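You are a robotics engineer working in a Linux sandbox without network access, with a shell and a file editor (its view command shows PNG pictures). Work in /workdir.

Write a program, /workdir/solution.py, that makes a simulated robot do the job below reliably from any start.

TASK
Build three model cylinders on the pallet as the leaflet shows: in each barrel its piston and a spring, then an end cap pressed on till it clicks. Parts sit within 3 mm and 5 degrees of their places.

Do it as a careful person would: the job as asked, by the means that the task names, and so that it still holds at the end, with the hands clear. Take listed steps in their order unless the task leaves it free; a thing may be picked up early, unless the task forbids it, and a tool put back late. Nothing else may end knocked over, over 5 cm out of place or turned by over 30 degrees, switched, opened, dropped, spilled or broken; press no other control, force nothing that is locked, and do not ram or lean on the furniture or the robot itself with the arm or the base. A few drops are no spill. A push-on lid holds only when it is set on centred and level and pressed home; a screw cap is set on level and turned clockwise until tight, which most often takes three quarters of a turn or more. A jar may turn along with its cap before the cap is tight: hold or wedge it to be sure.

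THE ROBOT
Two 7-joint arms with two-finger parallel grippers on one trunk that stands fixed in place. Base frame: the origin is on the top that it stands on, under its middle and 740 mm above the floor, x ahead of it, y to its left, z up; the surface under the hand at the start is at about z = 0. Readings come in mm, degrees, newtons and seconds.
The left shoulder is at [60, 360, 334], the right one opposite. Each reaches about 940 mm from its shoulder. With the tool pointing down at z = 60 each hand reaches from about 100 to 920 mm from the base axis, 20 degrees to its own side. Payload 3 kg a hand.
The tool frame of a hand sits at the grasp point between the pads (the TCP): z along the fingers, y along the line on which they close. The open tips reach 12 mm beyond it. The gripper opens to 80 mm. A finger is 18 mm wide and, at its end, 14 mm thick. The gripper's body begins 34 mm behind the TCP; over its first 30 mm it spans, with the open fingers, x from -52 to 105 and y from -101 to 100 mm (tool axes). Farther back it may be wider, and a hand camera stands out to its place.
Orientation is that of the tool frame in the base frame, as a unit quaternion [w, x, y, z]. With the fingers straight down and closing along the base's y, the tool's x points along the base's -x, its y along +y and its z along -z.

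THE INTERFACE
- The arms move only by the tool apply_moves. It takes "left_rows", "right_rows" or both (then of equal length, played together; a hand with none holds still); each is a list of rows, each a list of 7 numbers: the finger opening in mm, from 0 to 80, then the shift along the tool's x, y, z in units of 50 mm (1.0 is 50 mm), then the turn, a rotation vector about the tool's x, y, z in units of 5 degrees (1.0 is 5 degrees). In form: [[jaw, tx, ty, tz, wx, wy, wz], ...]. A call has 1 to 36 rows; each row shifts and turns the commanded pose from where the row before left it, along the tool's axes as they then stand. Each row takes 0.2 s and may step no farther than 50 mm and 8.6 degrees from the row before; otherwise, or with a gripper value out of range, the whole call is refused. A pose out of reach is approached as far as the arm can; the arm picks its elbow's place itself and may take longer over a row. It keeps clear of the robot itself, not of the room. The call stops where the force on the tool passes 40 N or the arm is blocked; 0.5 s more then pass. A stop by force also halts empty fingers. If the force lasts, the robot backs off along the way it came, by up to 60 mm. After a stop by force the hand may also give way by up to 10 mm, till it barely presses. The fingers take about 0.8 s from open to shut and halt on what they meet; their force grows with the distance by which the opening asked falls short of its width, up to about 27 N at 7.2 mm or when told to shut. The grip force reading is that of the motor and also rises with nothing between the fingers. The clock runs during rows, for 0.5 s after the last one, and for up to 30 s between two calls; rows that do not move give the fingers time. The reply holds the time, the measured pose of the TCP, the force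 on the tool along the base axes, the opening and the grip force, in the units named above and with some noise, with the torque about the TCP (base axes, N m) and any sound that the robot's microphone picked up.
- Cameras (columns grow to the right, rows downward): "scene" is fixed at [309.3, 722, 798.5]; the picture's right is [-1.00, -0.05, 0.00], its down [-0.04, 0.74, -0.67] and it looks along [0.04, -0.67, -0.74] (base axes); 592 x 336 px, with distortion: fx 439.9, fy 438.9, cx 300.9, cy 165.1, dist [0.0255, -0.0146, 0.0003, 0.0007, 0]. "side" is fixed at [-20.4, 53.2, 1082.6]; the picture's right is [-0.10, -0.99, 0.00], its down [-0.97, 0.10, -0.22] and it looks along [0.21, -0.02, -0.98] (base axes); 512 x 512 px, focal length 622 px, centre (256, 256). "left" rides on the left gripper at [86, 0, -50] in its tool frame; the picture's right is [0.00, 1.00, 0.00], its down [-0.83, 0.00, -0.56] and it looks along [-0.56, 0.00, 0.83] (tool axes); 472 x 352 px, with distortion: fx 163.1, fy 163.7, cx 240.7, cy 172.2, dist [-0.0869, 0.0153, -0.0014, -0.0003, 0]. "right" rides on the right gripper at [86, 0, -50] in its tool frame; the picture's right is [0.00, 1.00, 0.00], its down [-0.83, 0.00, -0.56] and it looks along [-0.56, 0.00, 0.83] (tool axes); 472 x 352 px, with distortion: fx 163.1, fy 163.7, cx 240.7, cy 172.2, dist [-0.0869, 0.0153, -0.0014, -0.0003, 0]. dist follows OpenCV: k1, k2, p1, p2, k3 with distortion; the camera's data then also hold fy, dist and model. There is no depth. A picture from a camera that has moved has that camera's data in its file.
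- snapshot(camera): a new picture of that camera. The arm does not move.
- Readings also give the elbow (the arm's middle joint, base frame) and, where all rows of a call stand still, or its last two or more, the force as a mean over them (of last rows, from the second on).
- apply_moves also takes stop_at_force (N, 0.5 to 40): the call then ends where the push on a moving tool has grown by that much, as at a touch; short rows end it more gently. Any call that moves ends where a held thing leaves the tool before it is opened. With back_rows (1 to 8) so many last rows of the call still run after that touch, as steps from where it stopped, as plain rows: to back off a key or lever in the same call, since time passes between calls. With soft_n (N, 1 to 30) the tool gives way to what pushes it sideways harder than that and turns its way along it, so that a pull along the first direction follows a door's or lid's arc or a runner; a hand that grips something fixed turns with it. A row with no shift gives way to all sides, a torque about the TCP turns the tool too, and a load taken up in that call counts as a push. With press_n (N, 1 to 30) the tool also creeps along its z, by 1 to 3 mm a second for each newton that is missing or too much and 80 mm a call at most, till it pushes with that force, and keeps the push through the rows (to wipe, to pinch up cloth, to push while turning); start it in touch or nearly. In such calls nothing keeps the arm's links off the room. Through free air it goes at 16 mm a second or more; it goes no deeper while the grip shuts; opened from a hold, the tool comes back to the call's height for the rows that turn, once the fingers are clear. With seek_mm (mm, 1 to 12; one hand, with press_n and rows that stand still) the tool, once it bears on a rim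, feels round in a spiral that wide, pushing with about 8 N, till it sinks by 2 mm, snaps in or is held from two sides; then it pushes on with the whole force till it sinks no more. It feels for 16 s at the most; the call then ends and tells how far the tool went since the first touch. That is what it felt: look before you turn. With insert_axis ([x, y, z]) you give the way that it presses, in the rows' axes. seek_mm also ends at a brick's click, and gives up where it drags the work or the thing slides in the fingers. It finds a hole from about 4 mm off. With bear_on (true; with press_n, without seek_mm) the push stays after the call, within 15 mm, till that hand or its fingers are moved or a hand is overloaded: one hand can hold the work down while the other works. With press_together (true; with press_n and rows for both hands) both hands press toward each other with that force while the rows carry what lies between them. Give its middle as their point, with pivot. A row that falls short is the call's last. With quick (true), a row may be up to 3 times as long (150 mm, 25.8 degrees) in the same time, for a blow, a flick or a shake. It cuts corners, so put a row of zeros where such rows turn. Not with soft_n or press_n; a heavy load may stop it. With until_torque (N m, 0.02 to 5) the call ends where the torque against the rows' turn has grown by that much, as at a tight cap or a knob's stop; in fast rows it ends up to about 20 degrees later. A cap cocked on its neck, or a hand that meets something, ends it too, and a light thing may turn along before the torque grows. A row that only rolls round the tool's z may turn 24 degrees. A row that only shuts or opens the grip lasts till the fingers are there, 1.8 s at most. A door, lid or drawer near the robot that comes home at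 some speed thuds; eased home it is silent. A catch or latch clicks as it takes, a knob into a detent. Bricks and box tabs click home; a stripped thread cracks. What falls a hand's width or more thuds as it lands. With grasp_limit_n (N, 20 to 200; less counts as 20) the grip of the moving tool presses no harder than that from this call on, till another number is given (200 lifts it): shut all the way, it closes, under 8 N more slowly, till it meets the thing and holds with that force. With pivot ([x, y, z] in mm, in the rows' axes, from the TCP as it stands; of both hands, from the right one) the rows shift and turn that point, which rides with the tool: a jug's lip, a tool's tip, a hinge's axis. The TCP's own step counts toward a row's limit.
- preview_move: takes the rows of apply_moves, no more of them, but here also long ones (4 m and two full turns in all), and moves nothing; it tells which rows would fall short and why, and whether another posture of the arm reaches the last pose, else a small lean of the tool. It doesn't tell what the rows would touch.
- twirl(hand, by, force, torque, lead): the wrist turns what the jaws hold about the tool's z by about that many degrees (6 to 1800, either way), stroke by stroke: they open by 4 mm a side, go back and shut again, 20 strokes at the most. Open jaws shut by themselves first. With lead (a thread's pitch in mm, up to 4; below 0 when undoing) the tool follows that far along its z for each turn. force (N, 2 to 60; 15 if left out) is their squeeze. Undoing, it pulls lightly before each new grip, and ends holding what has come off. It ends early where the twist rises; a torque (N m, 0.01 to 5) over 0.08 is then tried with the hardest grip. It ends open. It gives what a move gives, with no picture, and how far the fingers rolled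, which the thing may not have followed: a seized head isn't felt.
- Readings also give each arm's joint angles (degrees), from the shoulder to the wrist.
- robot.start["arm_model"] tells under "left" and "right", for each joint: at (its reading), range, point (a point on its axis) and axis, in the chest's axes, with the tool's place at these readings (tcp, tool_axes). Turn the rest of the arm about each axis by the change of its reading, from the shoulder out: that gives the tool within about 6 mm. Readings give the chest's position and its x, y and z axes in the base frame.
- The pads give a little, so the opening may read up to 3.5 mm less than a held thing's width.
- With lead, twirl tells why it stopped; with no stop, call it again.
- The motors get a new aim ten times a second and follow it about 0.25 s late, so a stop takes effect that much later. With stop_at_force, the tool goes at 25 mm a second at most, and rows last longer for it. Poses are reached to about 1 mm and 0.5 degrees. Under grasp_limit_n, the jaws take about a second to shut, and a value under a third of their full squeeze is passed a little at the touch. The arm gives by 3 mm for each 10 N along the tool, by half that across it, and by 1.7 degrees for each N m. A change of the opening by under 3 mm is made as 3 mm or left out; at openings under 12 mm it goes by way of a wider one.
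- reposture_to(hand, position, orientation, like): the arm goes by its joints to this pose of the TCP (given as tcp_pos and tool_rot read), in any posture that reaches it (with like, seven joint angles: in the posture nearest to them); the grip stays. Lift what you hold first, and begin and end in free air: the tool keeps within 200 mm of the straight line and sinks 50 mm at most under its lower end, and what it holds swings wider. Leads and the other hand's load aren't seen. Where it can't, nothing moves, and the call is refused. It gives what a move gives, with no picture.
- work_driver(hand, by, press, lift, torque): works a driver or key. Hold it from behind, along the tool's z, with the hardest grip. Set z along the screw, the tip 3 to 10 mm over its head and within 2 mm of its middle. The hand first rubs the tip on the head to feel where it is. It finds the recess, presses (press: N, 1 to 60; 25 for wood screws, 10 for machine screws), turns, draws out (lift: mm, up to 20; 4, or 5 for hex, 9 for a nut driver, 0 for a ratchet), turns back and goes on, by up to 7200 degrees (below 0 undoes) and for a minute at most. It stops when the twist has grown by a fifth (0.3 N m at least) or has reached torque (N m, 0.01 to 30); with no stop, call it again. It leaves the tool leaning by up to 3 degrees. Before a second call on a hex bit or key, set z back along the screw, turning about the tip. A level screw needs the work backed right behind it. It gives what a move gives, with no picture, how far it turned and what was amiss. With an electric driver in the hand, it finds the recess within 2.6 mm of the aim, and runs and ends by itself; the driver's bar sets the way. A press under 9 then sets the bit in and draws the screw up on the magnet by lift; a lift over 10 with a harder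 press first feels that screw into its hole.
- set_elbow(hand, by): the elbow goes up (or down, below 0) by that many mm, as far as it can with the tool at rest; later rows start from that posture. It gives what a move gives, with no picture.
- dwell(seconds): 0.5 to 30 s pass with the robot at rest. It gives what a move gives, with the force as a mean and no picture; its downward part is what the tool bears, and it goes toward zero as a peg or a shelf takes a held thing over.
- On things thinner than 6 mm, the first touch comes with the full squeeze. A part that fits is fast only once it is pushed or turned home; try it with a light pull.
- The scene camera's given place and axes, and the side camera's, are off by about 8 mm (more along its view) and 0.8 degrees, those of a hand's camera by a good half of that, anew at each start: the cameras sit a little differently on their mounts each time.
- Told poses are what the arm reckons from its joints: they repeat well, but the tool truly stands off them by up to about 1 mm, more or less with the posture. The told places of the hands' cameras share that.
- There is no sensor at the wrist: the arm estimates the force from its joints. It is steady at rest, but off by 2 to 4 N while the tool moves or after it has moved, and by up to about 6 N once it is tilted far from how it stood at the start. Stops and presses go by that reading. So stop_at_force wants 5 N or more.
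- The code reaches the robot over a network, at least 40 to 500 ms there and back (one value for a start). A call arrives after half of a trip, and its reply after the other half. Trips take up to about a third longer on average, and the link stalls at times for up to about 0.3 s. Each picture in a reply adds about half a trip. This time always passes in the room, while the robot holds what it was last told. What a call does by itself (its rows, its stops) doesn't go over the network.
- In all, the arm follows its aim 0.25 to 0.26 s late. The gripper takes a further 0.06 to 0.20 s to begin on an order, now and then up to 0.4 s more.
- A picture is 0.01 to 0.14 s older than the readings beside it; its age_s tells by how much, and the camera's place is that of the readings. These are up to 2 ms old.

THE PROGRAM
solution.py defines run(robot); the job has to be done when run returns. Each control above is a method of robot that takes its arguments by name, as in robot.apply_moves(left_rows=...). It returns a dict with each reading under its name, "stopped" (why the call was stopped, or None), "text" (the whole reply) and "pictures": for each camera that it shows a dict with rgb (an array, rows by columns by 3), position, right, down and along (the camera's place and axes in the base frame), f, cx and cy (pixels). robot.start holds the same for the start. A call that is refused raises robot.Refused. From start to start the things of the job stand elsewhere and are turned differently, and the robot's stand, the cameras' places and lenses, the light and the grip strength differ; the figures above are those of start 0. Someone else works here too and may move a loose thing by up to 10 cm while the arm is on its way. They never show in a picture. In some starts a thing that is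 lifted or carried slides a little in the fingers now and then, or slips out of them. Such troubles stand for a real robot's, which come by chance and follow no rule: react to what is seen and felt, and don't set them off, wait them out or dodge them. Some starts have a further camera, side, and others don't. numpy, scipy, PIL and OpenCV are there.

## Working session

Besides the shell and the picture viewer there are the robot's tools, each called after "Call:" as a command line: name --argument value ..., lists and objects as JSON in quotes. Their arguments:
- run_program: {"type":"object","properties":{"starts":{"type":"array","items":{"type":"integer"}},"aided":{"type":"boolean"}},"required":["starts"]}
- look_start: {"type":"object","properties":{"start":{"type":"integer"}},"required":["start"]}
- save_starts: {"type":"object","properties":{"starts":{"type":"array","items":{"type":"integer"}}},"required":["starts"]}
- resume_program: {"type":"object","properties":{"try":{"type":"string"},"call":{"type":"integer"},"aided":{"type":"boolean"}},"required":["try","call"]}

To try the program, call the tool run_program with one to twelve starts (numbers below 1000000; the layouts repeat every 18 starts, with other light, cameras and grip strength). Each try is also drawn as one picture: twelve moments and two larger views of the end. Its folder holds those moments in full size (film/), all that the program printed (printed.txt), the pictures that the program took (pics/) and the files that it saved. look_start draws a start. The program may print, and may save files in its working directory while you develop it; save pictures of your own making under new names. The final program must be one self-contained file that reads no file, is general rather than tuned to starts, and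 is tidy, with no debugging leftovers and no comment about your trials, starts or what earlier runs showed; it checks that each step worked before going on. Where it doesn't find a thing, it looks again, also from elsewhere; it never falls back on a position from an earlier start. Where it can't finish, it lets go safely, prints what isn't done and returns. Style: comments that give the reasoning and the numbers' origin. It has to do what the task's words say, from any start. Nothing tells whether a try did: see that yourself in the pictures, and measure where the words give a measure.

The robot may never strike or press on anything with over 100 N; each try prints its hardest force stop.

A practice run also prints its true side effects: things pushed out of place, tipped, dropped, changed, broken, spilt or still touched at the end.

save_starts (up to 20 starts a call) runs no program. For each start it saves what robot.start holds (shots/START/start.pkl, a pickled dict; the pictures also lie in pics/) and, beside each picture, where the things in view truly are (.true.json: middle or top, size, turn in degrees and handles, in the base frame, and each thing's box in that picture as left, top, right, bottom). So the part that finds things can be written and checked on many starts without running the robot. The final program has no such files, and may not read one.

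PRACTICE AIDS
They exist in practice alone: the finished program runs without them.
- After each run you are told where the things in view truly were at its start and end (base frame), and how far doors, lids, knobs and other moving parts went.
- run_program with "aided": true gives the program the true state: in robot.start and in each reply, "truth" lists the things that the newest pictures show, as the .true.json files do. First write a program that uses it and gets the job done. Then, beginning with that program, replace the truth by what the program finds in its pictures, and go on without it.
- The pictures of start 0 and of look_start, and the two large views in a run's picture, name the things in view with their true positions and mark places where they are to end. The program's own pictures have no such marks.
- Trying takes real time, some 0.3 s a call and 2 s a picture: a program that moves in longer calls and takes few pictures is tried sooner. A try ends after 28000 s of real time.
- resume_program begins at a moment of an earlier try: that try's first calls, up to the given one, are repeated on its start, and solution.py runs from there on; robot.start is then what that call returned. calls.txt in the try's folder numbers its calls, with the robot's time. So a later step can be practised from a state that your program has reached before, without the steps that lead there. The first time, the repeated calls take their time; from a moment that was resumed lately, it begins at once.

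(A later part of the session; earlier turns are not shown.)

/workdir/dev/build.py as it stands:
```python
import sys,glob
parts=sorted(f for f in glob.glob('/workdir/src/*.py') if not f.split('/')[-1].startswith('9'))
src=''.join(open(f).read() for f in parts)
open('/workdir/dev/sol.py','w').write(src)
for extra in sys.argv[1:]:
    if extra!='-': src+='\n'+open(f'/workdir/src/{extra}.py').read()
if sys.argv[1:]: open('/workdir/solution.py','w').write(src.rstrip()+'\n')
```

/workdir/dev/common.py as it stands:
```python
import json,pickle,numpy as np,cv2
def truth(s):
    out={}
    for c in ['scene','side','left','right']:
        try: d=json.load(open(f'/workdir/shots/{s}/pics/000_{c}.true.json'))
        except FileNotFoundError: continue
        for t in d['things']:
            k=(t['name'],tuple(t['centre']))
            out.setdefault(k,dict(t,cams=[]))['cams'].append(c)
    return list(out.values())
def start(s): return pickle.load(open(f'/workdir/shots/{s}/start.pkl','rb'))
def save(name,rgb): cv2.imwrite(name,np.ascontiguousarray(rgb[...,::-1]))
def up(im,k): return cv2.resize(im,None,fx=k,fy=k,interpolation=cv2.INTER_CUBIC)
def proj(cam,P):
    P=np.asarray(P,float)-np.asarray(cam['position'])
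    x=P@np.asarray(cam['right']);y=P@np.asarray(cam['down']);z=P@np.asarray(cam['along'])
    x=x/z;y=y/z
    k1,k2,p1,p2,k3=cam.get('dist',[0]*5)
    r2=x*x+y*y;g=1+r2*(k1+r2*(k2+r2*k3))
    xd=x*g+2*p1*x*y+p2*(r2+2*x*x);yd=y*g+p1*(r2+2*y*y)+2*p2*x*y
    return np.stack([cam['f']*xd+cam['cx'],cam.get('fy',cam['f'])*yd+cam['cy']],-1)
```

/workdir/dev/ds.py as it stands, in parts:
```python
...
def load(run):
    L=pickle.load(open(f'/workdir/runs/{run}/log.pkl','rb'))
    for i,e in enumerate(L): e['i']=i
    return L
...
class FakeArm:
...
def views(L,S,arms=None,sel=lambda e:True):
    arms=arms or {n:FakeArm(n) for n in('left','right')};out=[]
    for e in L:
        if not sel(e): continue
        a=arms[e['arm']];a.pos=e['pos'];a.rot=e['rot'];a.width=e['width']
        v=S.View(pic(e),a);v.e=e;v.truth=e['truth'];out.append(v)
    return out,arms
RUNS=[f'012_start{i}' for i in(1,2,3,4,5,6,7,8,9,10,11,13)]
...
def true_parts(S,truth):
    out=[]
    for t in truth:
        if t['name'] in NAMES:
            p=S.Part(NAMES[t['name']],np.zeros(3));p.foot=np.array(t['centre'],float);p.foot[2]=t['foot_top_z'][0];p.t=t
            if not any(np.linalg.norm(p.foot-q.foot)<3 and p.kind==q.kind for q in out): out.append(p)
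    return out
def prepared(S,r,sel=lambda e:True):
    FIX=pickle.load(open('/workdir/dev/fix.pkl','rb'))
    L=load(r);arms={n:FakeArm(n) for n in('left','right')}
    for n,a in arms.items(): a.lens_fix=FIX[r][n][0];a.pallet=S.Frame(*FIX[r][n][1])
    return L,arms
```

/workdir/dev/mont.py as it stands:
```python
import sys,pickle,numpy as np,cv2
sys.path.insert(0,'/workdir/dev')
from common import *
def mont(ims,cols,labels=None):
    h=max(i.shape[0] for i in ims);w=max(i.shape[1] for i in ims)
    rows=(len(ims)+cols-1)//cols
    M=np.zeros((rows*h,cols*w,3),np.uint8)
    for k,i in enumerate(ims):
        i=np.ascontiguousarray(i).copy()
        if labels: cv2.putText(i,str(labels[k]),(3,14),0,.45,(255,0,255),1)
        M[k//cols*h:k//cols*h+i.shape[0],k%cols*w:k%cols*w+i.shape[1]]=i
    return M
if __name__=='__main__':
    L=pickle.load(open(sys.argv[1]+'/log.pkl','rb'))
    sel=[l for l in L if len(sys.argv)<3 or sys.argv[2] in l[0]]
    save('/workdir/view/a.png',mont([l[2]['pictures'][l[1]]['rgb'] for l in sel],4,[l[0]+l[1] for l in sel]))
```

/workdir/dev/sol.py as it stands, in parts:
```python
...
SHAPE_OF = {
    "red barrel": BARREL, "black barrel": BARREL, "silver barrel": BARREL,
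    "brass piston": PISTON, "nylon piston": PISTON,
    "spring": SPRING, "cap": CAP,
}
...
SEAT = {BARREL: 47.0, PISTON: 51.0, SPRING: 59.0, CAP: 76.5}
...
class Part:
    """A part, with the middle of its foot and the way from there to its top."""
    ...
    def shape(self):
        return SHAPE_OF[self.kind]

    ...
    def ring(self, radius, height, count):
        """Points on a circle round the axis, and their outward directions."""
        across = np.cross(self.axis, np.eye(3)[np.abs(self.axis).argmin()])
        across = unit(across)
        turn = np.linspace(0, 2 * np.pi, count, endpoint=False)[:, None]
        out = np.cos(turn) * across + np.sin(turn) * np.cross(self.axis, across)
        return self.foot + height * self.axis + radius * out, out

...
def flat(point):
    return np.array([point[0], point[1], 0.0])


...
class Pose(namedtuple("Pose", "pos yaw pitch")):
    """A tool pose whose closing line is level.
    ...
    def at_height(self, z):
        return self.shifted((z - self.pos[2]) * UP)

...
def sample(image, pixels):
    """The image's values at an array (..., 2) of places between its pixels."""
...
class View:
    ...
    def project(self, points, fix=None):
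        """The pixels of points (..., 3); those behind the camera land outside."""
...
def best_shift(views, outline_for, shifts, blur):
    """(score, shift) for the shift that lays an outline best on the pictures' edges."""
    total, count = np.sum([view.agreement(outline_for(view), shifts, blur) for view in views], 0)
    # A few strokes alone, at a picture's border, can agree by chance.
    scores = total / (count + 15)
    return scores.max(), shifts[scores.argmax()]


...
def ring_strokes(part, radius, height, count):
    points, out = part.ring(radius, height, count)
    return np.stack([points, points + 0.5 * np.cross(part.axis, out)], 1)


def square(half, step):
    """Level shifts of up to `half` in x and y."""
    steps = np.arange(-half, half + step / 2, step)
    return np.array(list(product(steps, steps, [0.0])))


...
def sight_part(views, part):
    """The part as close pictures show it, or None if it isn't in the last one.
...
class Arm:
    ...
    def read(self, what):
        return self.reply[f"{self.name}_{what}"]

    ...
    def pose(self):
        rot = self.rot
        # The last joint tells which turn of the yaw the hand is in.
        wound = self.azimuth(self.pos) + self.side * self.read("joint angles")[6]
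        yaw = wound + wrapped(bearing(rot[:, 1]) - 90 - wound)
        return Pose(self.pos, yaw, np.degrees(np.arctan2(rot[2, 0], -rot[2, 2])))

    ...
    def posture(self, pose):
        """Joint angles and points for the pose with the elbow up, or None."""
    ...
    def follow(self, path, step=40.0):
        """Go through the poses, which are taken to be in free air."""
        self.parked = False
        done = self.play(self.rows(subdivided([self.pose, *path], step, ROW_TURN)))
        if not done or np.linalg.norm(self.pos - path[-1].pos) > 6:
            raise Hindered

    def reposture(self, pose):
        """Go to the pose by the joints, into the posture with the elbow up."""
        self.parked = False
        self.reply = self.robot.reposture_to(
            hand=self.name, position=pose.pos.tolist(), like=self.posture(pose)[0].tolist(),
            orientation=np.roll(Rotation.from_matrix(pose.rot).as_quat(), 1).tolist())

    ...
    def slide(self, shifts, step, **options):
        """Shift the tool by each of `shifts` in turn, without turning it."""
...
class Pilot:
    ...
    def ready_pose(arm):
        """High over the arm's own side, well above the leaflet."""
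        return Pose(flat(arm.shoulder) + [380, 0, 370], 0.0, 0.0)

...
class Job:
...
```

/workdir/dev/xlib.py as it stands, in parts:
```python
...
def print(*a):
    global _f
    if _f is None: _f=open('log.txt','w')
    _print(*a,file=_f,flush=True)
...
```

```bash
cd /workdir/dev && cat > t_top2.py <<'E'
from ds import *
import sol as S,time,collections,glob,os
R=collections.defaultdict(list);IM=collections.defaultdict(list)
def sc(v,part,rims,blur=.8,half=2):
    st=np.vstack([S.ring_strokes(part,r,h,24) for r,h in rims]);return S.best_shift([v],lambda _:st,S.square(half,.5),blur)[0]
for r in RUNS+[os.path.basename(p) for p in sorted(glob.glob('/workdir/runs/017*'))]:
    if r=='012_start6': continue
    L=load(r)
    if r in RUNS: L,arms=prepared(S,r)
    else: arms={n:FakeArm(n) for n in('left','right')}
    for e in L:
        if not(e['tag'][-3:]=='841' or e['tag']=='shows'): continue
        v=views([e],S,arms)[0][0]
        if r not in RUNS: v.arm.lens_fix=e['fix']
        T=[p for p in true_parts(S,e['truth']) if np.linalg.norm((p.foot-v.eye)[:2])<10 and p.foot[2]>40]
        B=[p for p in T if p.shape is S.BARREL]
        if not B: continue
        b=S.sight_part([v],B[0]);c=S.flat(b.foot);have={p.shape.name for p in T}
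        if e['site']: have={S.SHAPE_OF[k].name for k,_ in e['site'][1]}
        elif e['part']: have={s.name for s in S.SEAT if S.SEAT[s]<=S.SEAT[S.SHAPE_OF[e['part'][0]]]}
        n=len(have)
        for k,sh,variants in((2,S.PISTON,[[(5,42.8)],[(12.2,7.7)]]),(3,S.SPRING,[[(8.3,16.4),(6.9,16.9)],[(8.3,16.4)],[(8.4,16.4)],[(8.6,16.4)]])):
            if n in(k,k-1):
                p=S.Part({2:'brass piston',3:'spring'}[k],c+S.SEAT[sh]*S.UP)
                s=[sc(v,p,x) for x in variants]+[sc(v,p,variants[1],.5,1.5)]
                key=sh.name+(' present' if n==k else ' absent');R[key].append(s)
                IM[key].append((s[1],up(cv2.getRectSubPix(v.rgb,(80,80),tuple(map(float,v.project(c+79*S.UP)))).clip(0,255).astype(np.uint8),2)))
for k,a in sorted(R.items()):
    a=np.array(a);print(k,len(a),np.percentile(a,[0,10,50,90,100],axis=0).T.round(2).tolist())
a=sorted(IM['spring present'],key=lambda e:e[0])[:14];b=sorted(IM['spring absent'],key=lambda e:-e[0])[:14]
save('/workdir/view/a.png',mont([i for _,i in a+b],7,[f'{s:.2f}' for s,_ in a+b]))
E
python3 t_top2.py
```

```text
Traceback (most recent call last):
  File "/workdir/dev/t_top2.py", line 18, in <module>
    b=S.sight_part([v],B[0]);c=S.flat(b.foot);have={p.shape.name for p in T}
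                                      ^^^^^^
AttributeError: 'NoneType' object has no attribute 'foot'
```

View /workdir/view/a.png

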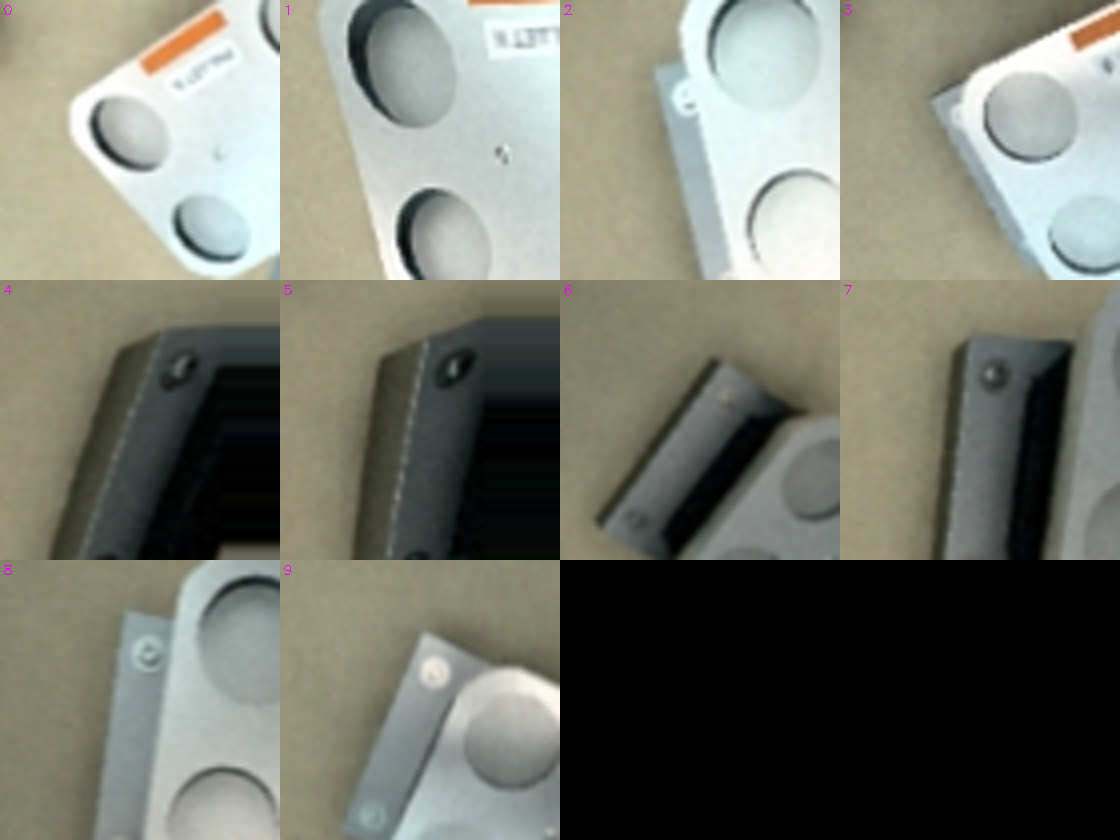

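```bash
cd /workdir/dev && sed -i 's/b=S.sight_part(\[v\],B\[0\]);c=/b=S.sight_part([v],B[0]) or B[0];c=/' t_top2.py && python3 t_top2.py
```

```text
piston absent 42 [[0.2, 0.23, 0.33, 0.44, 0.49], [0.19, 0.3, 0.5, 0.68, 0.73], [0.13, 0.28, 0.57, 0.79, 0.84]]
piston present 37 [[0.57, 0.61, 0.76, 0.98, 1.03], [0.28, 0.43, 0.59, 0.75, 0.89], [0.29, 0.46, 0.68, 0.88, 1.08]]
spring absent 37 [[0.39, 0.42, 0.5, 0.58, 0.61], [0.32, 0.39, 0.5, 0.58, 0.67], [0.34, 0.39, 0.48, 0.57, 0.63], [0.35, 0.38, 0.49, 0.56, 0.59], [0.35, 0.38, 0.48, 0.58, 0.65]]
spring present 32 [[0.55, 0.68, 0.76, 0.85, 0.94], [0.52, 0.6, 0.7, 0.81, 0.86], [0.54, 0.61, 0.7, 0.8, 0.83], [0.57, 0.59, 0.67, 0.77, 0.79], [0.52, 0.63, 0.8, 0.91, 1.01]]
```

View /workdir/view/a.png

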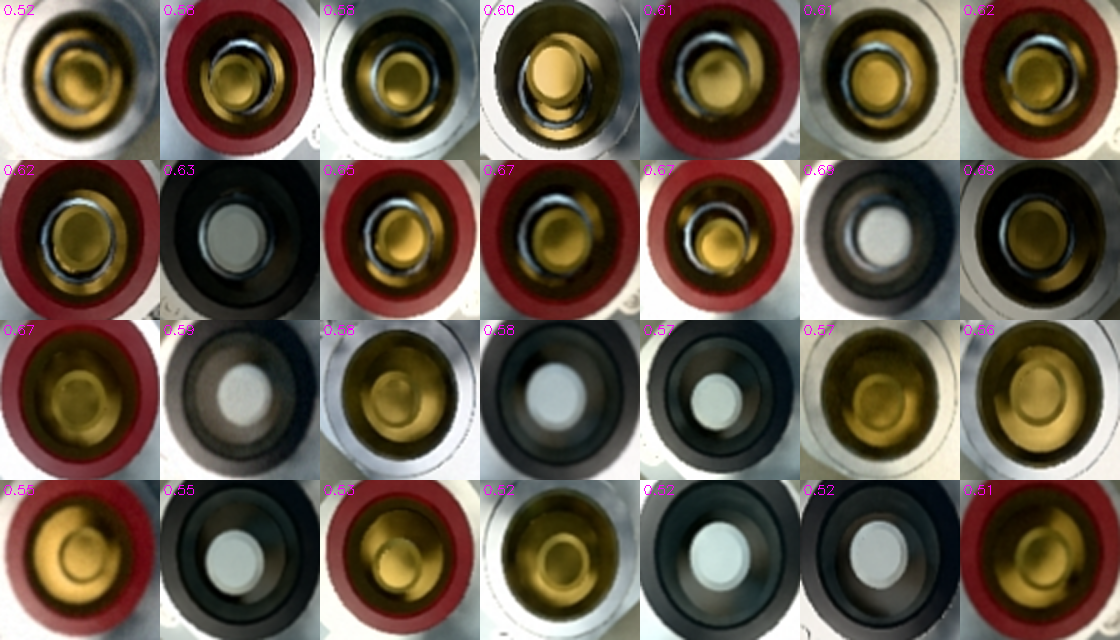

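```bash
cd /workdir/dev && cat > t_top3.py <<'E'
from ds import *
import sol as S,time,collections,glob,os
R=collections.defaultdict(list)
def ridge(v,part,rs,q,ch):
    sh=S.square(2,.5)[:,None]
    t=[np.log(S.sample(v.rgb,v.project(part.ring(r,16.4,24)[0]+sh))+10)@ch for r in rs]
    return np.percentile(t[1]-np.maximum(t[0],t[2]),q,axis=1).max()
def disc(v,part):
    sh=S.square(1.5,.5)[:,None]
    t=[np.log(S.sample(v.rgb,v.project(part.ring(r,43,24)[0]+sh))+10) for r in (4,6.2)]
    return np.median(np.linalg.norm(t[0]-t[1],axis=2),axis=1).max()
D=[]
for r in RUNS+[os.path.basename(p) for p in sorted(glob.glob('/workdir/runs/017*'))]:
    if r=='012_start6': continue
    L=load(r)
    if r in RUNS: L,arms=prepared(S,r)
    else: arms={n:FakeArm(n) for n in('left','right')}
    for e in L:
        if not(e['tag'][-3:]=='841' or e['tag']=='shows'): continue
        v=views([e],S,arms)[0][0]
        if r not in RUNS: v.arm.lens_fix=e['fix']
        T=[p for p in true_parts(S,e['truth']) if np.linalg.norm((p.foot-v.eye)[:2])<10 and p.foot[2]>40]
        B=[p for p in T if p.shape is S.BARREL]
        if not B: continue
        b=S.sight_part([v],B[0]) or B[0];c=S.flat(b.foot)
        if e['site']: n=len(e['site'][1])
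        elif e['part']: n=sum(S.SEAT[s]<=S.SEAT[S.SHAPE_OF[e['part'][0]]] for s in S.SEAT)
        if n in(2,3):
            p=S.Part('spring',c+59*S.UP)
            R['spring '+('present' if n==3 else 'absent')].append([ridge(v,p,rs,q,np.array(ch)) for rs in((6.2,7.6,9.2),(6.5,7.7,9)) for q in(50,70) for ch in((0,0,1),)])
        if n in(1,2):
            p=S.Part('brass piston',c+51*S.UP)
            R['piston '+('present' if n==2 else 'absent')].append([disc(v,p)])
for k,a in sorted(R.items()):
    a=np.array(a);print(k,len(a),np.percentile(a,[0,10,50,90,100],axis=0).T.round(2).tolist())
E
python3 t_top3.py
cat > ../src/93_exp.py <<'E'
def run(robot):
    job = Job(robot); a = job.arms[1]; np.set_printoptions(suppress=True, precision=0)
    def show(tag):
        f = a.posture(a.pose)
        print(tag, a.pos, np.array(a.read('joint angles')), 'elbow', np.array(a.read('elbow')), 'nominal', f[1][3], 't', a.reply['time'], a.reply['stopped'])
    a.follow([a.pose.at_height(370), job.pilot.ready_pose(a)]); show('ready')
    a.follow([Pose(np.array([440, -400, 150.]), 0, 0)]); show('low')
    for by in (-60, -150, 40, 300):
        try: a.reply = robot.set_elbow(hand='right', by=by); show(by)
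        except robot.Refused as e: print(e)
    print(a.reply['text'][:300])
    a.reply = robot.set_elbow(hand='right', by=-200); show(-200)
    a.follow([job.pilot.ready_pose(a)]); show('ready')
    a.reply = robot.set_elbow(hand='right', by=200); show(200)
    a.reply = robot.set_elbow(hand='right', by=-150); show(-150)
    a.reposture(job.pilot.ready_pose(a)); show('repost')
    a.reposture(job.pilot.ready_pose(a)); show('repost')
    # does the command stay at an unreachable pose?
    a.slide([np.array([700., 0, 100])], 48); show('far')
    a.slide([np.array([-50., 0, 0])], 48); show('back 50')
E
cd ..; python3 dev/build.py 93_exp
```

```text
piston absent 42 [[0.43, 0.61, 0.97, 1.54, 1.84]]
piston present 37 [[0.9, 1.32, 1.72, 2.75, 3.1]]
spring absent 37 [[-0.1, -0.06, 0.02, 0.11, 0.22], [-0.04, -0.0, 0.17, 0.31, 0.55], [-0.09, -0.05, 0.01, 0.08, 0.12], [-0.04, -0.01, 0.11, 0.24, 0.32]]
spring present 32 [[-0.15, -0.06, 0.9, 1.34, 1.49], [0.1, 0.47, 1.36, 2.01, 2.3], [-0.05, 0.09, 0.87, 1.26, 1.61], [0.22, 0.52, 1.26, 1.67, 1.99]]
```

Call:
run_program --starts '[18]' --aided true

```text
start 18: the program ran to its end; ended at 27 s after 14 calls; force stops 1, the hardest at 51 N; side effects: none; picture: runs/018_start18/film.png
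truly, at the start (base frame, mm): red cylinder barrel middle [352.0, 194.0, 16.0], turned -28.0 degrees; brass rod piston middle [152.0, 79.0, 22.0], turned -88.0 degrees; return spring middle [456.0, -8.0, 9.0], turned -105.0 degrees; black cylinder barrel middle [287.0, -225.0, 16.0], turned 101.0 degrees; nylon rod piston middle [233.0, -152.0, 22.0], turned 80.0 degrees; return spring middle [273.0, 263.0, 9.0], turned 6.0 degrees; silver cylinder barrel middle [130.0, -97.0, 16.0], turned 4.0 degrees; brass rod piston middle [147.0, -180.0, 22.0], turned 136.0 degrees; return spring middle [415.0, -90.0, 9.0], turned -43.0 degrees; cylinder end cap middle [423.0, 274.0, 6.0], turned -162.0 degrees; cylinder end cap middle [352.0, 331.0, 6.0], turned 85.0 degrees; cylinder end cap middle [411.0, -269.0, 6.0], turned -165.0 degrees; leaflet middle [593.0, 108.0, 133.0], turned -93.0 degrees
truly, at the end (base frame, mm): red cylinder barrel middle [352.0, 194.0, 16.0], turned -28.0 degrees; brass rod piston middle [152.0, 79.0, 22.0], turned -88.0 degrees; return spring middle [456.0, -8.0, 9.0], turned -105.0 degrees; black cylinder barrel middle [287.0, -225.0, 16.0], turned 101.0 degrees; nylon rod piston middle [233.0, -152.0, 22.0], turned 80.0 degrees; return spring middle [273.0, 263.0, 9.0], turned 6.0 degrees; silver cylinder barrel middle [130.0, -97.0, 16.0], turned 4.0 degrees; brass rod piston middle [147.0, -180.0, 22.0], turned 136.0 degrees; return spring middle [415.0, -90.0, 9.0], turned -43.0 degrees; cylinder end cap middle [423.0, 274.0, 6.0], turned -162.0 degrees; cylinder end cap middle [352.0, 331.0, 6.0], turned 85.0 degrees; cylinder end cap middle [411.0, -269.0, 6.0], turned -165.0 degrees; leaflet middle [593.0, 108.0, 133.0], turned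 -93.0 degrees
ready [ 439. -361.  370.] [  8. -32.  -7. 144.  -4.  68.   3.] elbow [ -36. -384.  645.] nominal [ -36. -360.  646.] t 2.2 None
low [ 440. -401.  150.] [  6.  -8. -13. 159.  -4.  28.  -3.] elbow [ 100. -374.  658.] nominal [ 101. -365.  658.] t 4.0 None
-60 [ 440. -401.  150.] [ 69. -34. -83. 155. -54.  44.  32.] elbow [  74. -549.  600.] nominal [ 102. -365.  658.] t 6.4 None
-150 [ 440. -401.  150.] [ 73. -68. -87. 152. -76.  72.  44.] elbow [  55. -662.  458.] nominal [ 102. -365.  658.] t 7.9 None
40 [ 440. -401.  150.] [ 73. -62. -87. 153. -73.  67.  43.] elbow [  57. -647.  489.] nominal [ 102. -365.  658.] t 9.0 None
300 [ 440. -401.  150.] [ 35. -10. -44. 159. -15.  29.   4.] elbow [  97. -404.  656.] nominal [ 102. -365.  658.] t 11.3 None
time: 11.3
left_tcp_pos: [554.6, 336.2, 284.9]
left_tool_rot: [-0.001, -0.001, 1.0, -0.001]
left_force: [0.0, -0.6, -0.5]
left_moment: [0.2, 0.09, 0.17]
left_grip_width: 80.0
left_gripper_force: 0.1
left_joint angles: [0.9, -5.6, 1.8, 132.5, 0.3, 53.2, 2.6]
left_elbow: [110.9, 357.0, 657.0]
right_tc
-200 [ 440. -401.  150.] [ 73. -68. -87. 152. -77.  73.  44.] elbow [  55. -663.  455.] nominal [ 102. -365.  658.] t 13.8 None
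ready [ 440. -360.  370.] [ 76. -67. -54. 139. -48.  93.  44.] elbow [  58. -639.  503.] nominal [ -35. -360.  647.] t 15.6 None
200 [ 439. -360.  370.] [ 23. -34. -20. 144. -12.  69.  10.] elbow [ -31. -429.  640.] nominal [ -35. -360.  647.] t 17.6 None
-150 [ 440. -360.  370.] [ 78. -69. -55. 139. -50.  95.  45.] elbow [  67. -647.  490.] nominal [ -34. -360.  647.] t 19.6 None
repost [ 440. -360.  370.] [  0. -32.  -0. 144.  -0.  68.   0.] elbow [ -35. -360.  647.] nominal [ -35. -360.  647.] t 22.6 None
repost [ 439. -360.  370.] [  0. -32.  -0. 144.  -0.  68.   0.] elbow [ -35. -360.  647.] nominal [ -35. -360.  647.] t 23.4 None
far [ 748. -360.  417.] [ 0. 25. -0. 71.  0. 84.  0.] elbow [ 269. -360.  585.] nominal [ 269. -360.  585.] t 25.6 stopped in row 8 (right hand): the force on the tool passed its limit at 51 N (the readings are from after the stop); the commanded pose is now the measured one
back 50 [ 698. -360.  417.] [ 0. 15. -0. 87.  0. 79.  0.] elbow [ 220. -360.  619.] nominal [ 220. -360.  619.] t 26.6 None
```

View /workdir/runs/018_start18/film.png

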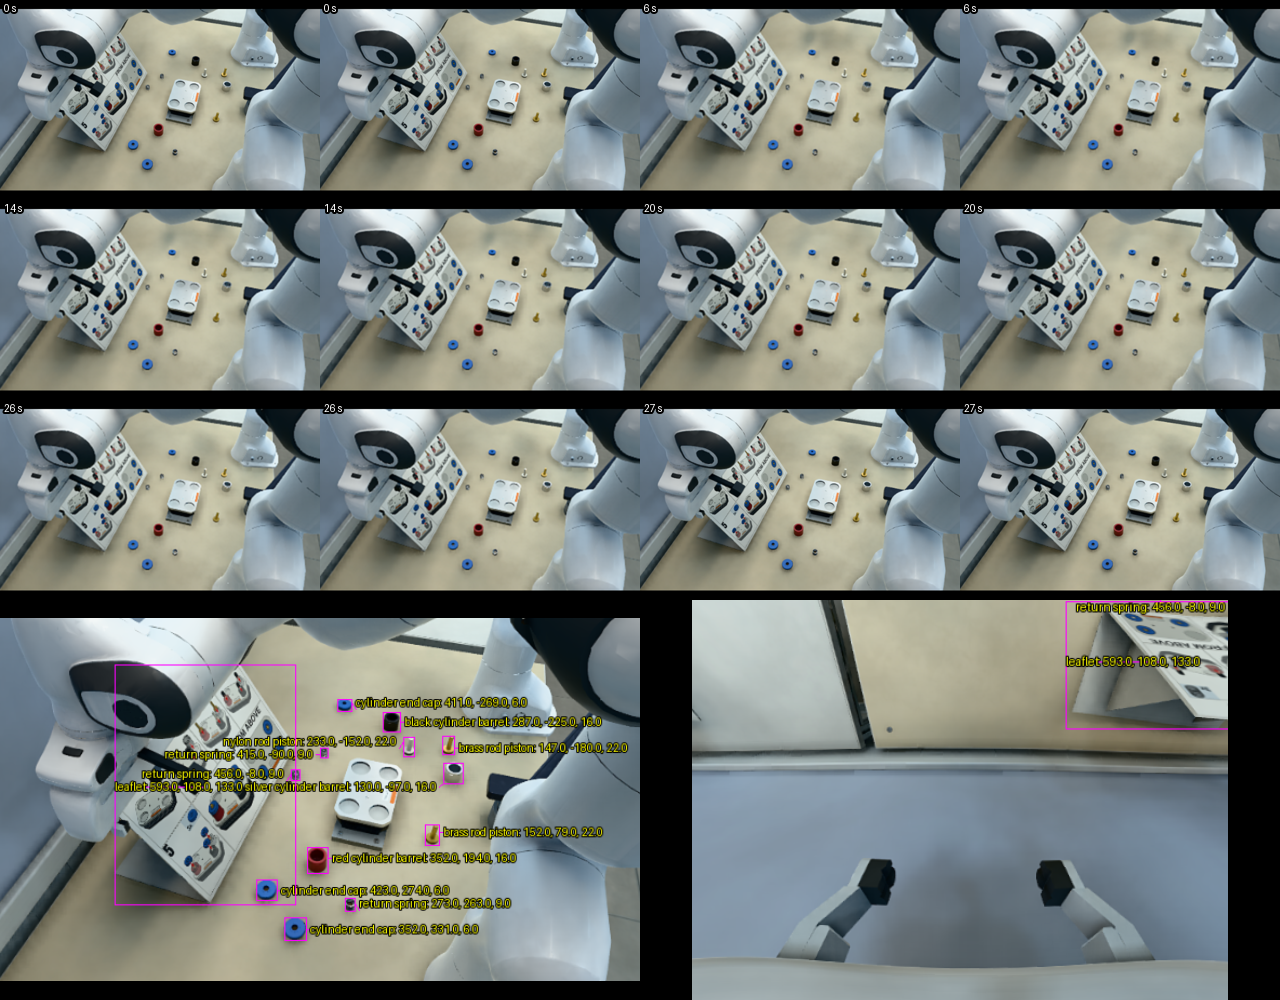

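```bash
cd /workdir && wc -l src/* && cat src/00_head.py src/30_arm.py
```

```text
  249 src/00_head.py
  523 src/20_vision.py
  215 src/30_arm.py
  192 src/40_room.py
  254 src/45_pilot.py
  391 src/50_job.py
   88 src/90_log.py
   20 src/93_exp.py
 1932 total
"""Build three model cylinders on the pallet, as the leaflet shows.

Units are mm, degrees and newtons. Places are in the robot's base frame,
whose z = 0 is the table top, unless they are said to be in the tool frame.
"""
from collections import Counter, namedtuple
from contextlib import suppress
from copy import copy
from dataclasses import dataclass, field
from functools import cached_property
from itertools import islice, product

import cv2
import numpy as np
from scipy import ndimage
from scipy.optimize import least_squares
from scipy.spatial.transform import Rotation

UP = np.array([0.0, 0.0, 1.0])

# --------------------------------------------------------------------------
# The kit
# --------------------------------------------------------------------------

# Every part is a stack of cylinders (radius, bottom, top), counted from its
# foot. `rims` are the circles (radius, height) that show as edges, which
# chamfers and the piston's seal move a little. `bore` is the radius of the
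# opening in its top. `grip` is the height of the TCP over the foot with the
# fingers straight down: as deep as it can be while the tips, 12 mm lower,
# still clear what the part is put into. `width` is the diameter there.
Shape = namedtuple("Shape", "name stack rims bore grip width")
BARREL = Shape("barrel", ((18.0, 0.0, 32.0),),
               ((17.7, 0.4), (17.9, 31.8), (13.5, 32.2)), 13.0, 27.0, 36.0)
PISTON = Shape("piston", ((12.3, 0.0, 8.0), (5.0, 8.0, 44.0)),
               ((12.4, 3.0), (12.2, 7.7), (4.9, 8.1), (5.0, 42.8)), 0.0, 42.5, 10.0)
SPRING = Shape("spring", ((8.4, 0.0, 17.0),),
               ((8.3, 1.2), (8.3, 16.4), (6.9, 16.9)), 6.8, 17.0, 16.8)
CAP = Shape("cap", ((12.0, 0.0, 2.5), (18.0, 2.5, 12.0)),
            ((12.0, 0.0), (17.9, 3.0), (18.1, 10.9), (5.4, 12.6)), 5.7, 15.0, 36.0)

SHAPE_OF = {
    "red barrel": BARREL, "black barrel": BARREL, "silver barrel": BARREL,
    "brass piston": PISTON, "nylon piston": PISTON,
    "spring": SPRING, "cap": CAP,
}

# The leaflet's plan. The pallet's own x points away from its orange strip,
# its y to the left of that; the fourth pocket, (29, 53), stays empty. The
# leaflet's steps go layer by layer: all barrels, all pistons, and so on.
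PLAN = (
    ((-29.0, 53.0), ("red barrel", "brass piston", "spring", "cap")),
    ((-29.0, -53.0), ("black barrel", "nylon piston", "spring", "cap")),
    ((29.0, -53.0), ("silver barrel", "brass piston", "spring", "cap")),
)
KIT = Counter(kind for _, kinds in PLAN for kind in kinds)

# The pallet is a block of 110 x 160 mm with pockets 6 mm deep, raised over a
# plate of 100 x 200 mm. SEAT is the height of each part's foot in a finished
# cylinder: on the pocket's floor, on the barrel's 4 mm floor, on the piston's
# disc, and with the cap's shoulder on the barrel's rim.
PALLET_TOP = 53.3
PLATE_TOP = 14.0
PALLET_CORNERS = np.array([*product((-55, 55), (-80, 80), [PALLET_TOP]),
                           *product((-50, 50), (-100, 100), (0, PLATE_TOP))])
PALLET_HALF = np.array([55.0, 80.0])
POCKETS = tuple(product((-29, 29), (-53, 53)))
POCKET_RADIUS = 19.3
STRIP_X = (-53.0, -45.0)
SEAT = {BARREL: 47.0, PISTON: 51.0, SPRING: 59.0, CAP: 76.5}
RIM = SEAT[BARREL] + 32

# The leaflet stands like a tent: 420 mm wide, 265 mm high, its ridge 134 mm
# and its rear foot 193 mm behind its front edge.
LEAFLET_HALF = 210.0
LEAFLET_RIDGE = np.array([134.0, 0.0, 265.0])
LEAFLET_REAR = np.array([193.0, 0.0, 0.0])
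LEAFLET_CORNERS = np.array([corner + np.array([0, side * LEAFLET_HALF, 0])
                            for corner in (0, LEAFLET_RIDGE, LEAFLET_REAR) for side in (-1, 1)])


@dataclass(eq=False)
class Part:
    """A part, with the middle of its foot and the way from there to its top."""
    kind: str
    foot: np.ndarray
    axis: np.ndarray = field(default_factory=UP.copy)

    @property
    def shape(self):
        return SHAPE_OF[self.kind]

    @property
    def height(self):
        return self.shape.stack[-1][2]

    @property
    def middle(self):
        return self.foot + self.axis * self.height / 2

    @property
    def lowest(self):
        return self.hull()[:, 2].min()

    @property
    def highest(self):
        return self.hull()[:, 2].max()

    @property
    def standing(self):
        return self.axis[2] > 0.95

    @property
    def lying(self):
        return abs(self.axis[2]) <= 0.95

    def resting_at(self, spot):
        """The part, shifted so that it rests with its middle over the spot."""
        return self.moved(np.eye(3), spot - flat(self.middle) - UP * self.lowest)

    def moved(self, rot, shift):
        return Part(self.kind, rot @ self.foot + shift, rot @ self.axis)

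    def ring(self, radius, height, count):
        """Points on a circle round the axis, and their outward directions."""
        across = np.cross(self.axis, np.eye(3)[np.abs(self.axis).argmin()])
        across = unit(across)
        turn = np.linspace(0, 2 * np.pi, count, endpoint=False)[:, None]
        out = np.cos(turn) * across + np.sin(turn) * np.cross(self.axis, across)
        return self.foot + height * self.axis + radius * out, out

    def hull(self):
        """Points on the outside, at most 10 mm apart."""
        return np.vstack([
            self.ring(radius, height, 16)[0]
            for radius, bottom, top in self.shape.stack
            for height in np.linspace(bottom, top, int((top - bottom) / 10) + 2)])


@dataclass(eq=False)
class Site:
    """One pocket of the pallet, what belongs in it and what is in it."""
    offset: tuple
    kinds: tuple
    parts: list = field(default_factory=list)
    clicked: bool = False

    @property
    def layer(self):
        """The index of the part at hand. A cap stays at hand till it has clicked."""
        return min(len(self.parts), len(self.kinds) - 1)

    @property
    def wanted(self):
        return self.kinds[self.layer]

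    def seated(self, pallet):
        """The wanted part, where it belongs."""
        return Part(self.wanted, pallet.place([*self.offset, SEAT[SHAPE_OF[self.wanted]]]))


class Lost(Exception):
    """The held part has slipped out of the fingers."""


class Hindered(Exception):
    """A move found no way, or didn't get to its end."""


class Trouble(Exception):
    """Something that trying again won't mend."""


# --------------------------------------------------------------------------
# Geometry
# --------------------------------------------------------------------------

def first(entry):
    return entry[0]


def unit(vector):
    return vector / np.linalg.norm(vector, axis=-1, keepdims=True)


def turn_by(degrees):
    """The rotation matrix of a rotation vector."""
    return cv2.Rodrigues(np.radians(np.asarray(degrees, float)))[0]


def turn_of(rot):
    """The rotation vector of a rotation matrix."""
    return np.degrees(Rotation.from_matrix(rot).as_rotvec())


def bearing(vector):
    return np.degrees(np.arctan2(vector[1], vector[0]))


def wrapped(angle):
    return (angle + 180) % 360 - 180


def flat(point):
    return np.array([point[0], point[1], 0.0])


class Frame(namedtuple("Frame", "origin yaw")):
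    """Where a thing that stands level is, and how it is turned."""

    def place(self, points):
        return np.asarray(points) @ turn_by(UP * self.yaw).T + self.origin


class Pose(namedtuple("Pose", "pos yaw pitch")):
    """A tool pose whose closing line is level.

    At yaw 0 and pitch 0 the fingers point down and the camera is on the
    robot's side. A positive pitch raises the camera and swings the
    fingertips under it. Yaw isn't wrapped, so that it tells how the last
    joint is wound.
    """

    @property
    def rot(self):
        return turn_by(UP * self.yaw) @ turn_by([0, 180 + self.pitch, 0])

    def shifted(self, by):
        return self._replace(pos=self.pos + by)

    def backed(self, by):
        return self.shifted(-by * self.rot[:, 2])

    def at_height(self, z):
        return self.shifted((z - self.pos[2]) * UP)

    def toward(self, other, share):
        return Pose(*(a + (b - a) * share for a, b in zip(self, other)))


def subdivided(path, step, turn):
    """The poses after path[0], at most `step` mm and `turn` degrees apart."""
    poses = []
    for a, b in zip(path, path[1:]):
        count = max(np.linalg.norm(b.pos - a.pos) / step,
                    np.hypot(b.yaw - a.yaw, b.pitch - a.pitch) / turn)
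        count = max(1, int(np.ceil(count)))
        poses += [a.toward(b, (i + 1) / count) for i in range(count)]
    return poses


# --------------------------------------------------------------------------
# One arm
# --------------------------------------------------------------------------

CAMERA_AT = np.array([86.0, 0.0, -50.0])    # tool frame, as documented
ROWS_PER_CALL = 36
ROW_TURN = 8.0                              # a row may turn 8.6 degrees
TOUCH = 7.0                                 # the force reading wanders by up to 4 N
FIRM = 12.0                                 # more than a part that merely rubs


def tip_depth(pitch):
    """How far the lowest corner of a finger (18 wide, 12 long) is under the TCP."""
    angle = np.radians(pitch)
    return 12 * np.cos(angle) + 9 * abs(np.sin(angle))


def aimed(camera, yaw, pitch):
    """The tool pose that puts the hand's camera at the given point."""
    pose = Pose(np.asarray(camera, float), yaw, pitch)
    return pose.shifted(-pose.rot @ CAMERA_AT)


class Arm:
    """Moves one arm, and knows which poses it can take with ease."""

    def __init__(self, robot, name):
        self.robot, self.name = robot, name
        self.side = 1 if name == "left" else -1
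        self.reply = robot.start
        self.jaw = float(np.clip(self.read("grip_width"), 0, 80))
        self.held = None                # a Part in the tool frame
        self.lens_fix = np.zeros(6)     # see View
        self.pallet = None              # the pallet's Frame as this arm reckons
        self.parked = False
        self.heard_snap = False
        model = robot.start["arm_model"][name]
        self.model = {key: np.array(value, float) for key, value in model.items()}
        self.chest = np.array(robot.start["chest position"], float)
        self.shoulder = self.chest + self.model["point"][1]

    def read(self, what):
        return self.reply[f"{self.name}_{what}"]

    @property
    def pos(self):
        return np.array(self.read("tcp_pos"), float)

    @property
    def rot(self):
        return Rotation.from_quat(np.roll(self.read("tool_rot"), -1)).as_matrix()

    @property
    def pose(self):
        rot = self.rot
        # The last joint tells which turn of the yaw the hand is in.
        wound = self.azimuth(self.pos) + self.side * self.read("joint angles")[6]
        yaw = wound + wrapped(bearing(rot[:, 1]) - 90 - wound)
        return Pose(self.pos, yaw, np.degrees(np.arctan2(rot[2, 0], -rot[2, 2])))

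    def azimuth(self, point):
        return bearing(point - self.shoulder)

    def radius(self, point):
        return np.linalg.norm(flat(point - self.shoulder))

    def windings(self, yaw, point):
        """The turns of this yaw that the last joint (-209 to 119) allows there."""
        return [turn for turn in wrapped(yaw) + np.array([-360, 0, 360])
                if -195 <= self.side * (turn - self.azimuth(point)) <= 105]

    # ---- kinematics

    def chain(self, angles):
        """The joints' points and axes, and the tool's place and axes."""
        rot, shift, points, axes = np.eye(3), self.chest, [], []
        for point, axis, by in zip(self.model["point"], self.model["axis"],
                                   angles - self.model["at"]):
            points.append(rot @ point + shift)
            axes.append(rot @ unit(axis))
            turn = turn_by(axes[-1] * by)
            rot, shift = turn @ rot, turn @ (shift - points[-1]) + points[-1]
        return (np.array(points), np.array(axes), rot @ self.model["tcp"] + shift,
                rot @ self.model["tool_axes"].T)

    def posture(self, pose):
        """Joint angles and points for the pose with the elbow up, or None."""
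        goal = pose.rot
        azimuth = self.azimuth(pose.backed(200).pos)
        angles = np.array([-self.side * azimuth, 20, 0, 130, 0, 40,
                           self.side * (pose.yaw - azimuth)])
        free = [0, 1, 3, 4, 5, 6]       # joint 3 at zero keeps the elbow up
        for _ in range(40):
            points, axes, pos, rot = self.chain(angles)
            # 300 mm weigh as much as a radian.
            miss = np.r_[(pose.pos - pos) / 300, np.radians(turn_of(goal @ rot.T))]
            if np.linalg.norm(miss) < 0.005:
                return angles, points
            rates = np.c_[np.cross(axes, pos - points) / 300, axes][free]
            step = rates @ np.linalg.solve(rates.T @ rates + 0.001 * np.eye(6), miss)
            angles[free] += np.degrees(step) / max(1, np.abs(step).max() / 0.4)
        return None

    def strain(self, angles):
        """0 for an easy posture, 1 and more where a joint is nearly at its end.

        Near an end the arm swings its elbow out or flips its wrist, and then
        its links are no longer where they were planned to be. Joint 4 counts
        as straight at 30 degrees, and joint 5 as flipping at 110.
        """
        low, high = self.model["range"].T.copy()
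        low[3], low[4], high[4] = 30, -110, 110
        room = np.minimum(angles - low, high - angles).min()
        return max(0.0, (14 - room) / 10)

    # ---- commands

    def rows(self, poses):
        pos, rot, rows = self.pos, self.rot, []
        for pose in poses:
            rows.append([self.jaw, *(rot.T @ (pose.pos - pos) / 50),
                         *(turn_of(rot.T @ pose.rot) / 5)])
            pos, rot = pose.pos, pose.rot
        return [[float(value) for value in row] for row in rows]

    def play(self, rows, **options):
        """Play rows; True unless something stopped them."""
        for start in range(0, len(rows), ROWS_PER_CALL):
            batch = {f"{self.name}_rows": rows[start:start + ROWS_PER_CALL]}
            self.reply = self.robot.apply_moves(**batch, **options)
            self.heard_snap |= "snap" in self.reply["text"]
            stopped = self.reply["stopped"] or ""
            if self.held and ("left the tool" in stopped or not self.grips(self.held.shape)):
                self.held = None
                raise Lost
            if stopped:
                return False
        return True

    def follow(self, path, step=40.0):
        """Go through the poses, which are taken to be in free air."""
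        self.parked = False
        done = self.play(self.rows(subdivided([self.pose, *path], step, ROW_TURN)))
        if not done or np.linalg.norm(self.pos - path[-1].pos) > 6:
            raise Hindered

    def reposture(self, pose):
        """Go to the pose by the joints, into the posture with the elbow up."""
        self.parked = False
        self.reply = self.robot.reposture_to(
            hand=self.name, position=pose.pos.tolist(), like=self.posture(pose)[0].tolist(),
            orientation=np.roll(Rotation.from_matrix(pose.rot).as_quat(), 1).tolist())

    def allows(self, path):
        """Whether the robot's own check passes the path."""
        poses = subdivided([self.pose, *path], 200, 45)[:ROWS_PER_CALL]
        reply = self.robot.preview_move(**{f"{self.name}_rows": self.rows(poses)})
        return "fall short" not in reply["text"]

    def slide(self, shifts, step, **options):
        """Shift the tool by each of `shifts` in turn, without turning it."""
        rows = []
        for shift in shifts:
            count = max(1, int(np.ceil(np.linalg.norm(shift) / step)))
            move = self.rot.T @ shift / count / 50
            rows += [[self.jaw, *map(float, move), 0.0, 0.0, 0.0]] * count
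        return self.play(rows, **options)

    def open_to(self, width):
        self.jaw = float(width)
        self.slide([np.zeros(3)], 1)

    def line_up(self, goal):
        """Bring the TCP within 0.3 mm of the upright line through `goal`.

        Joint friction swallows small steps, and leaves an error that depends
        on the way the arm last went. So each correction is made on a short
        way up, and ends going down, as the insertion will.
        """
        for _ in range(4):
            miss = goal - self.pos
            if np.linalg.norm(miss[:2]) < 0.3:
                return
            if not self.slide([miss + 6 * UP, -6 * UP, np.zeros(3)], 6, stop_at_force=FIRM):
                raise Hindered

    def grips(self, shape):
        """The pads give, so a held part reads up to 3.5 mm under its width."""
        return -4.5 < self.read("grip_width") - shape.width < 1.5

    @property
    def upright_pitch(self):
        """The pitch at which the held part stands upright."""
        return np.degrees(np.arctan2(self.held.axis[0], -self.held.axis[2]))

    def carried(self):
        """The held part in the base frame."""
        return self.held.moved(self.rot, self.pos)

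    def take(self, part):
        """Note the part, given in the base frame, as being in the hand."""
        self.held = part.moved(self.rot.T, -self.rot.T @ self.pos)
        # The pads turn it square to their closing line.
        self.held.axis = unit(self.held.axis * [1, 0, 1])

    def placing(self, foot, yaw, pitch):
        """The pose that puts the held part's foot at the given point."""
        pose = Pose(foot, yaw, pitch)
        return pose.shifted(-pose.rot @ self.held.foot)

    def look(self):
        picture = self.robot.snapshot(camera=self.name)["pictures"][self.name]
        return View(picture, self)
```

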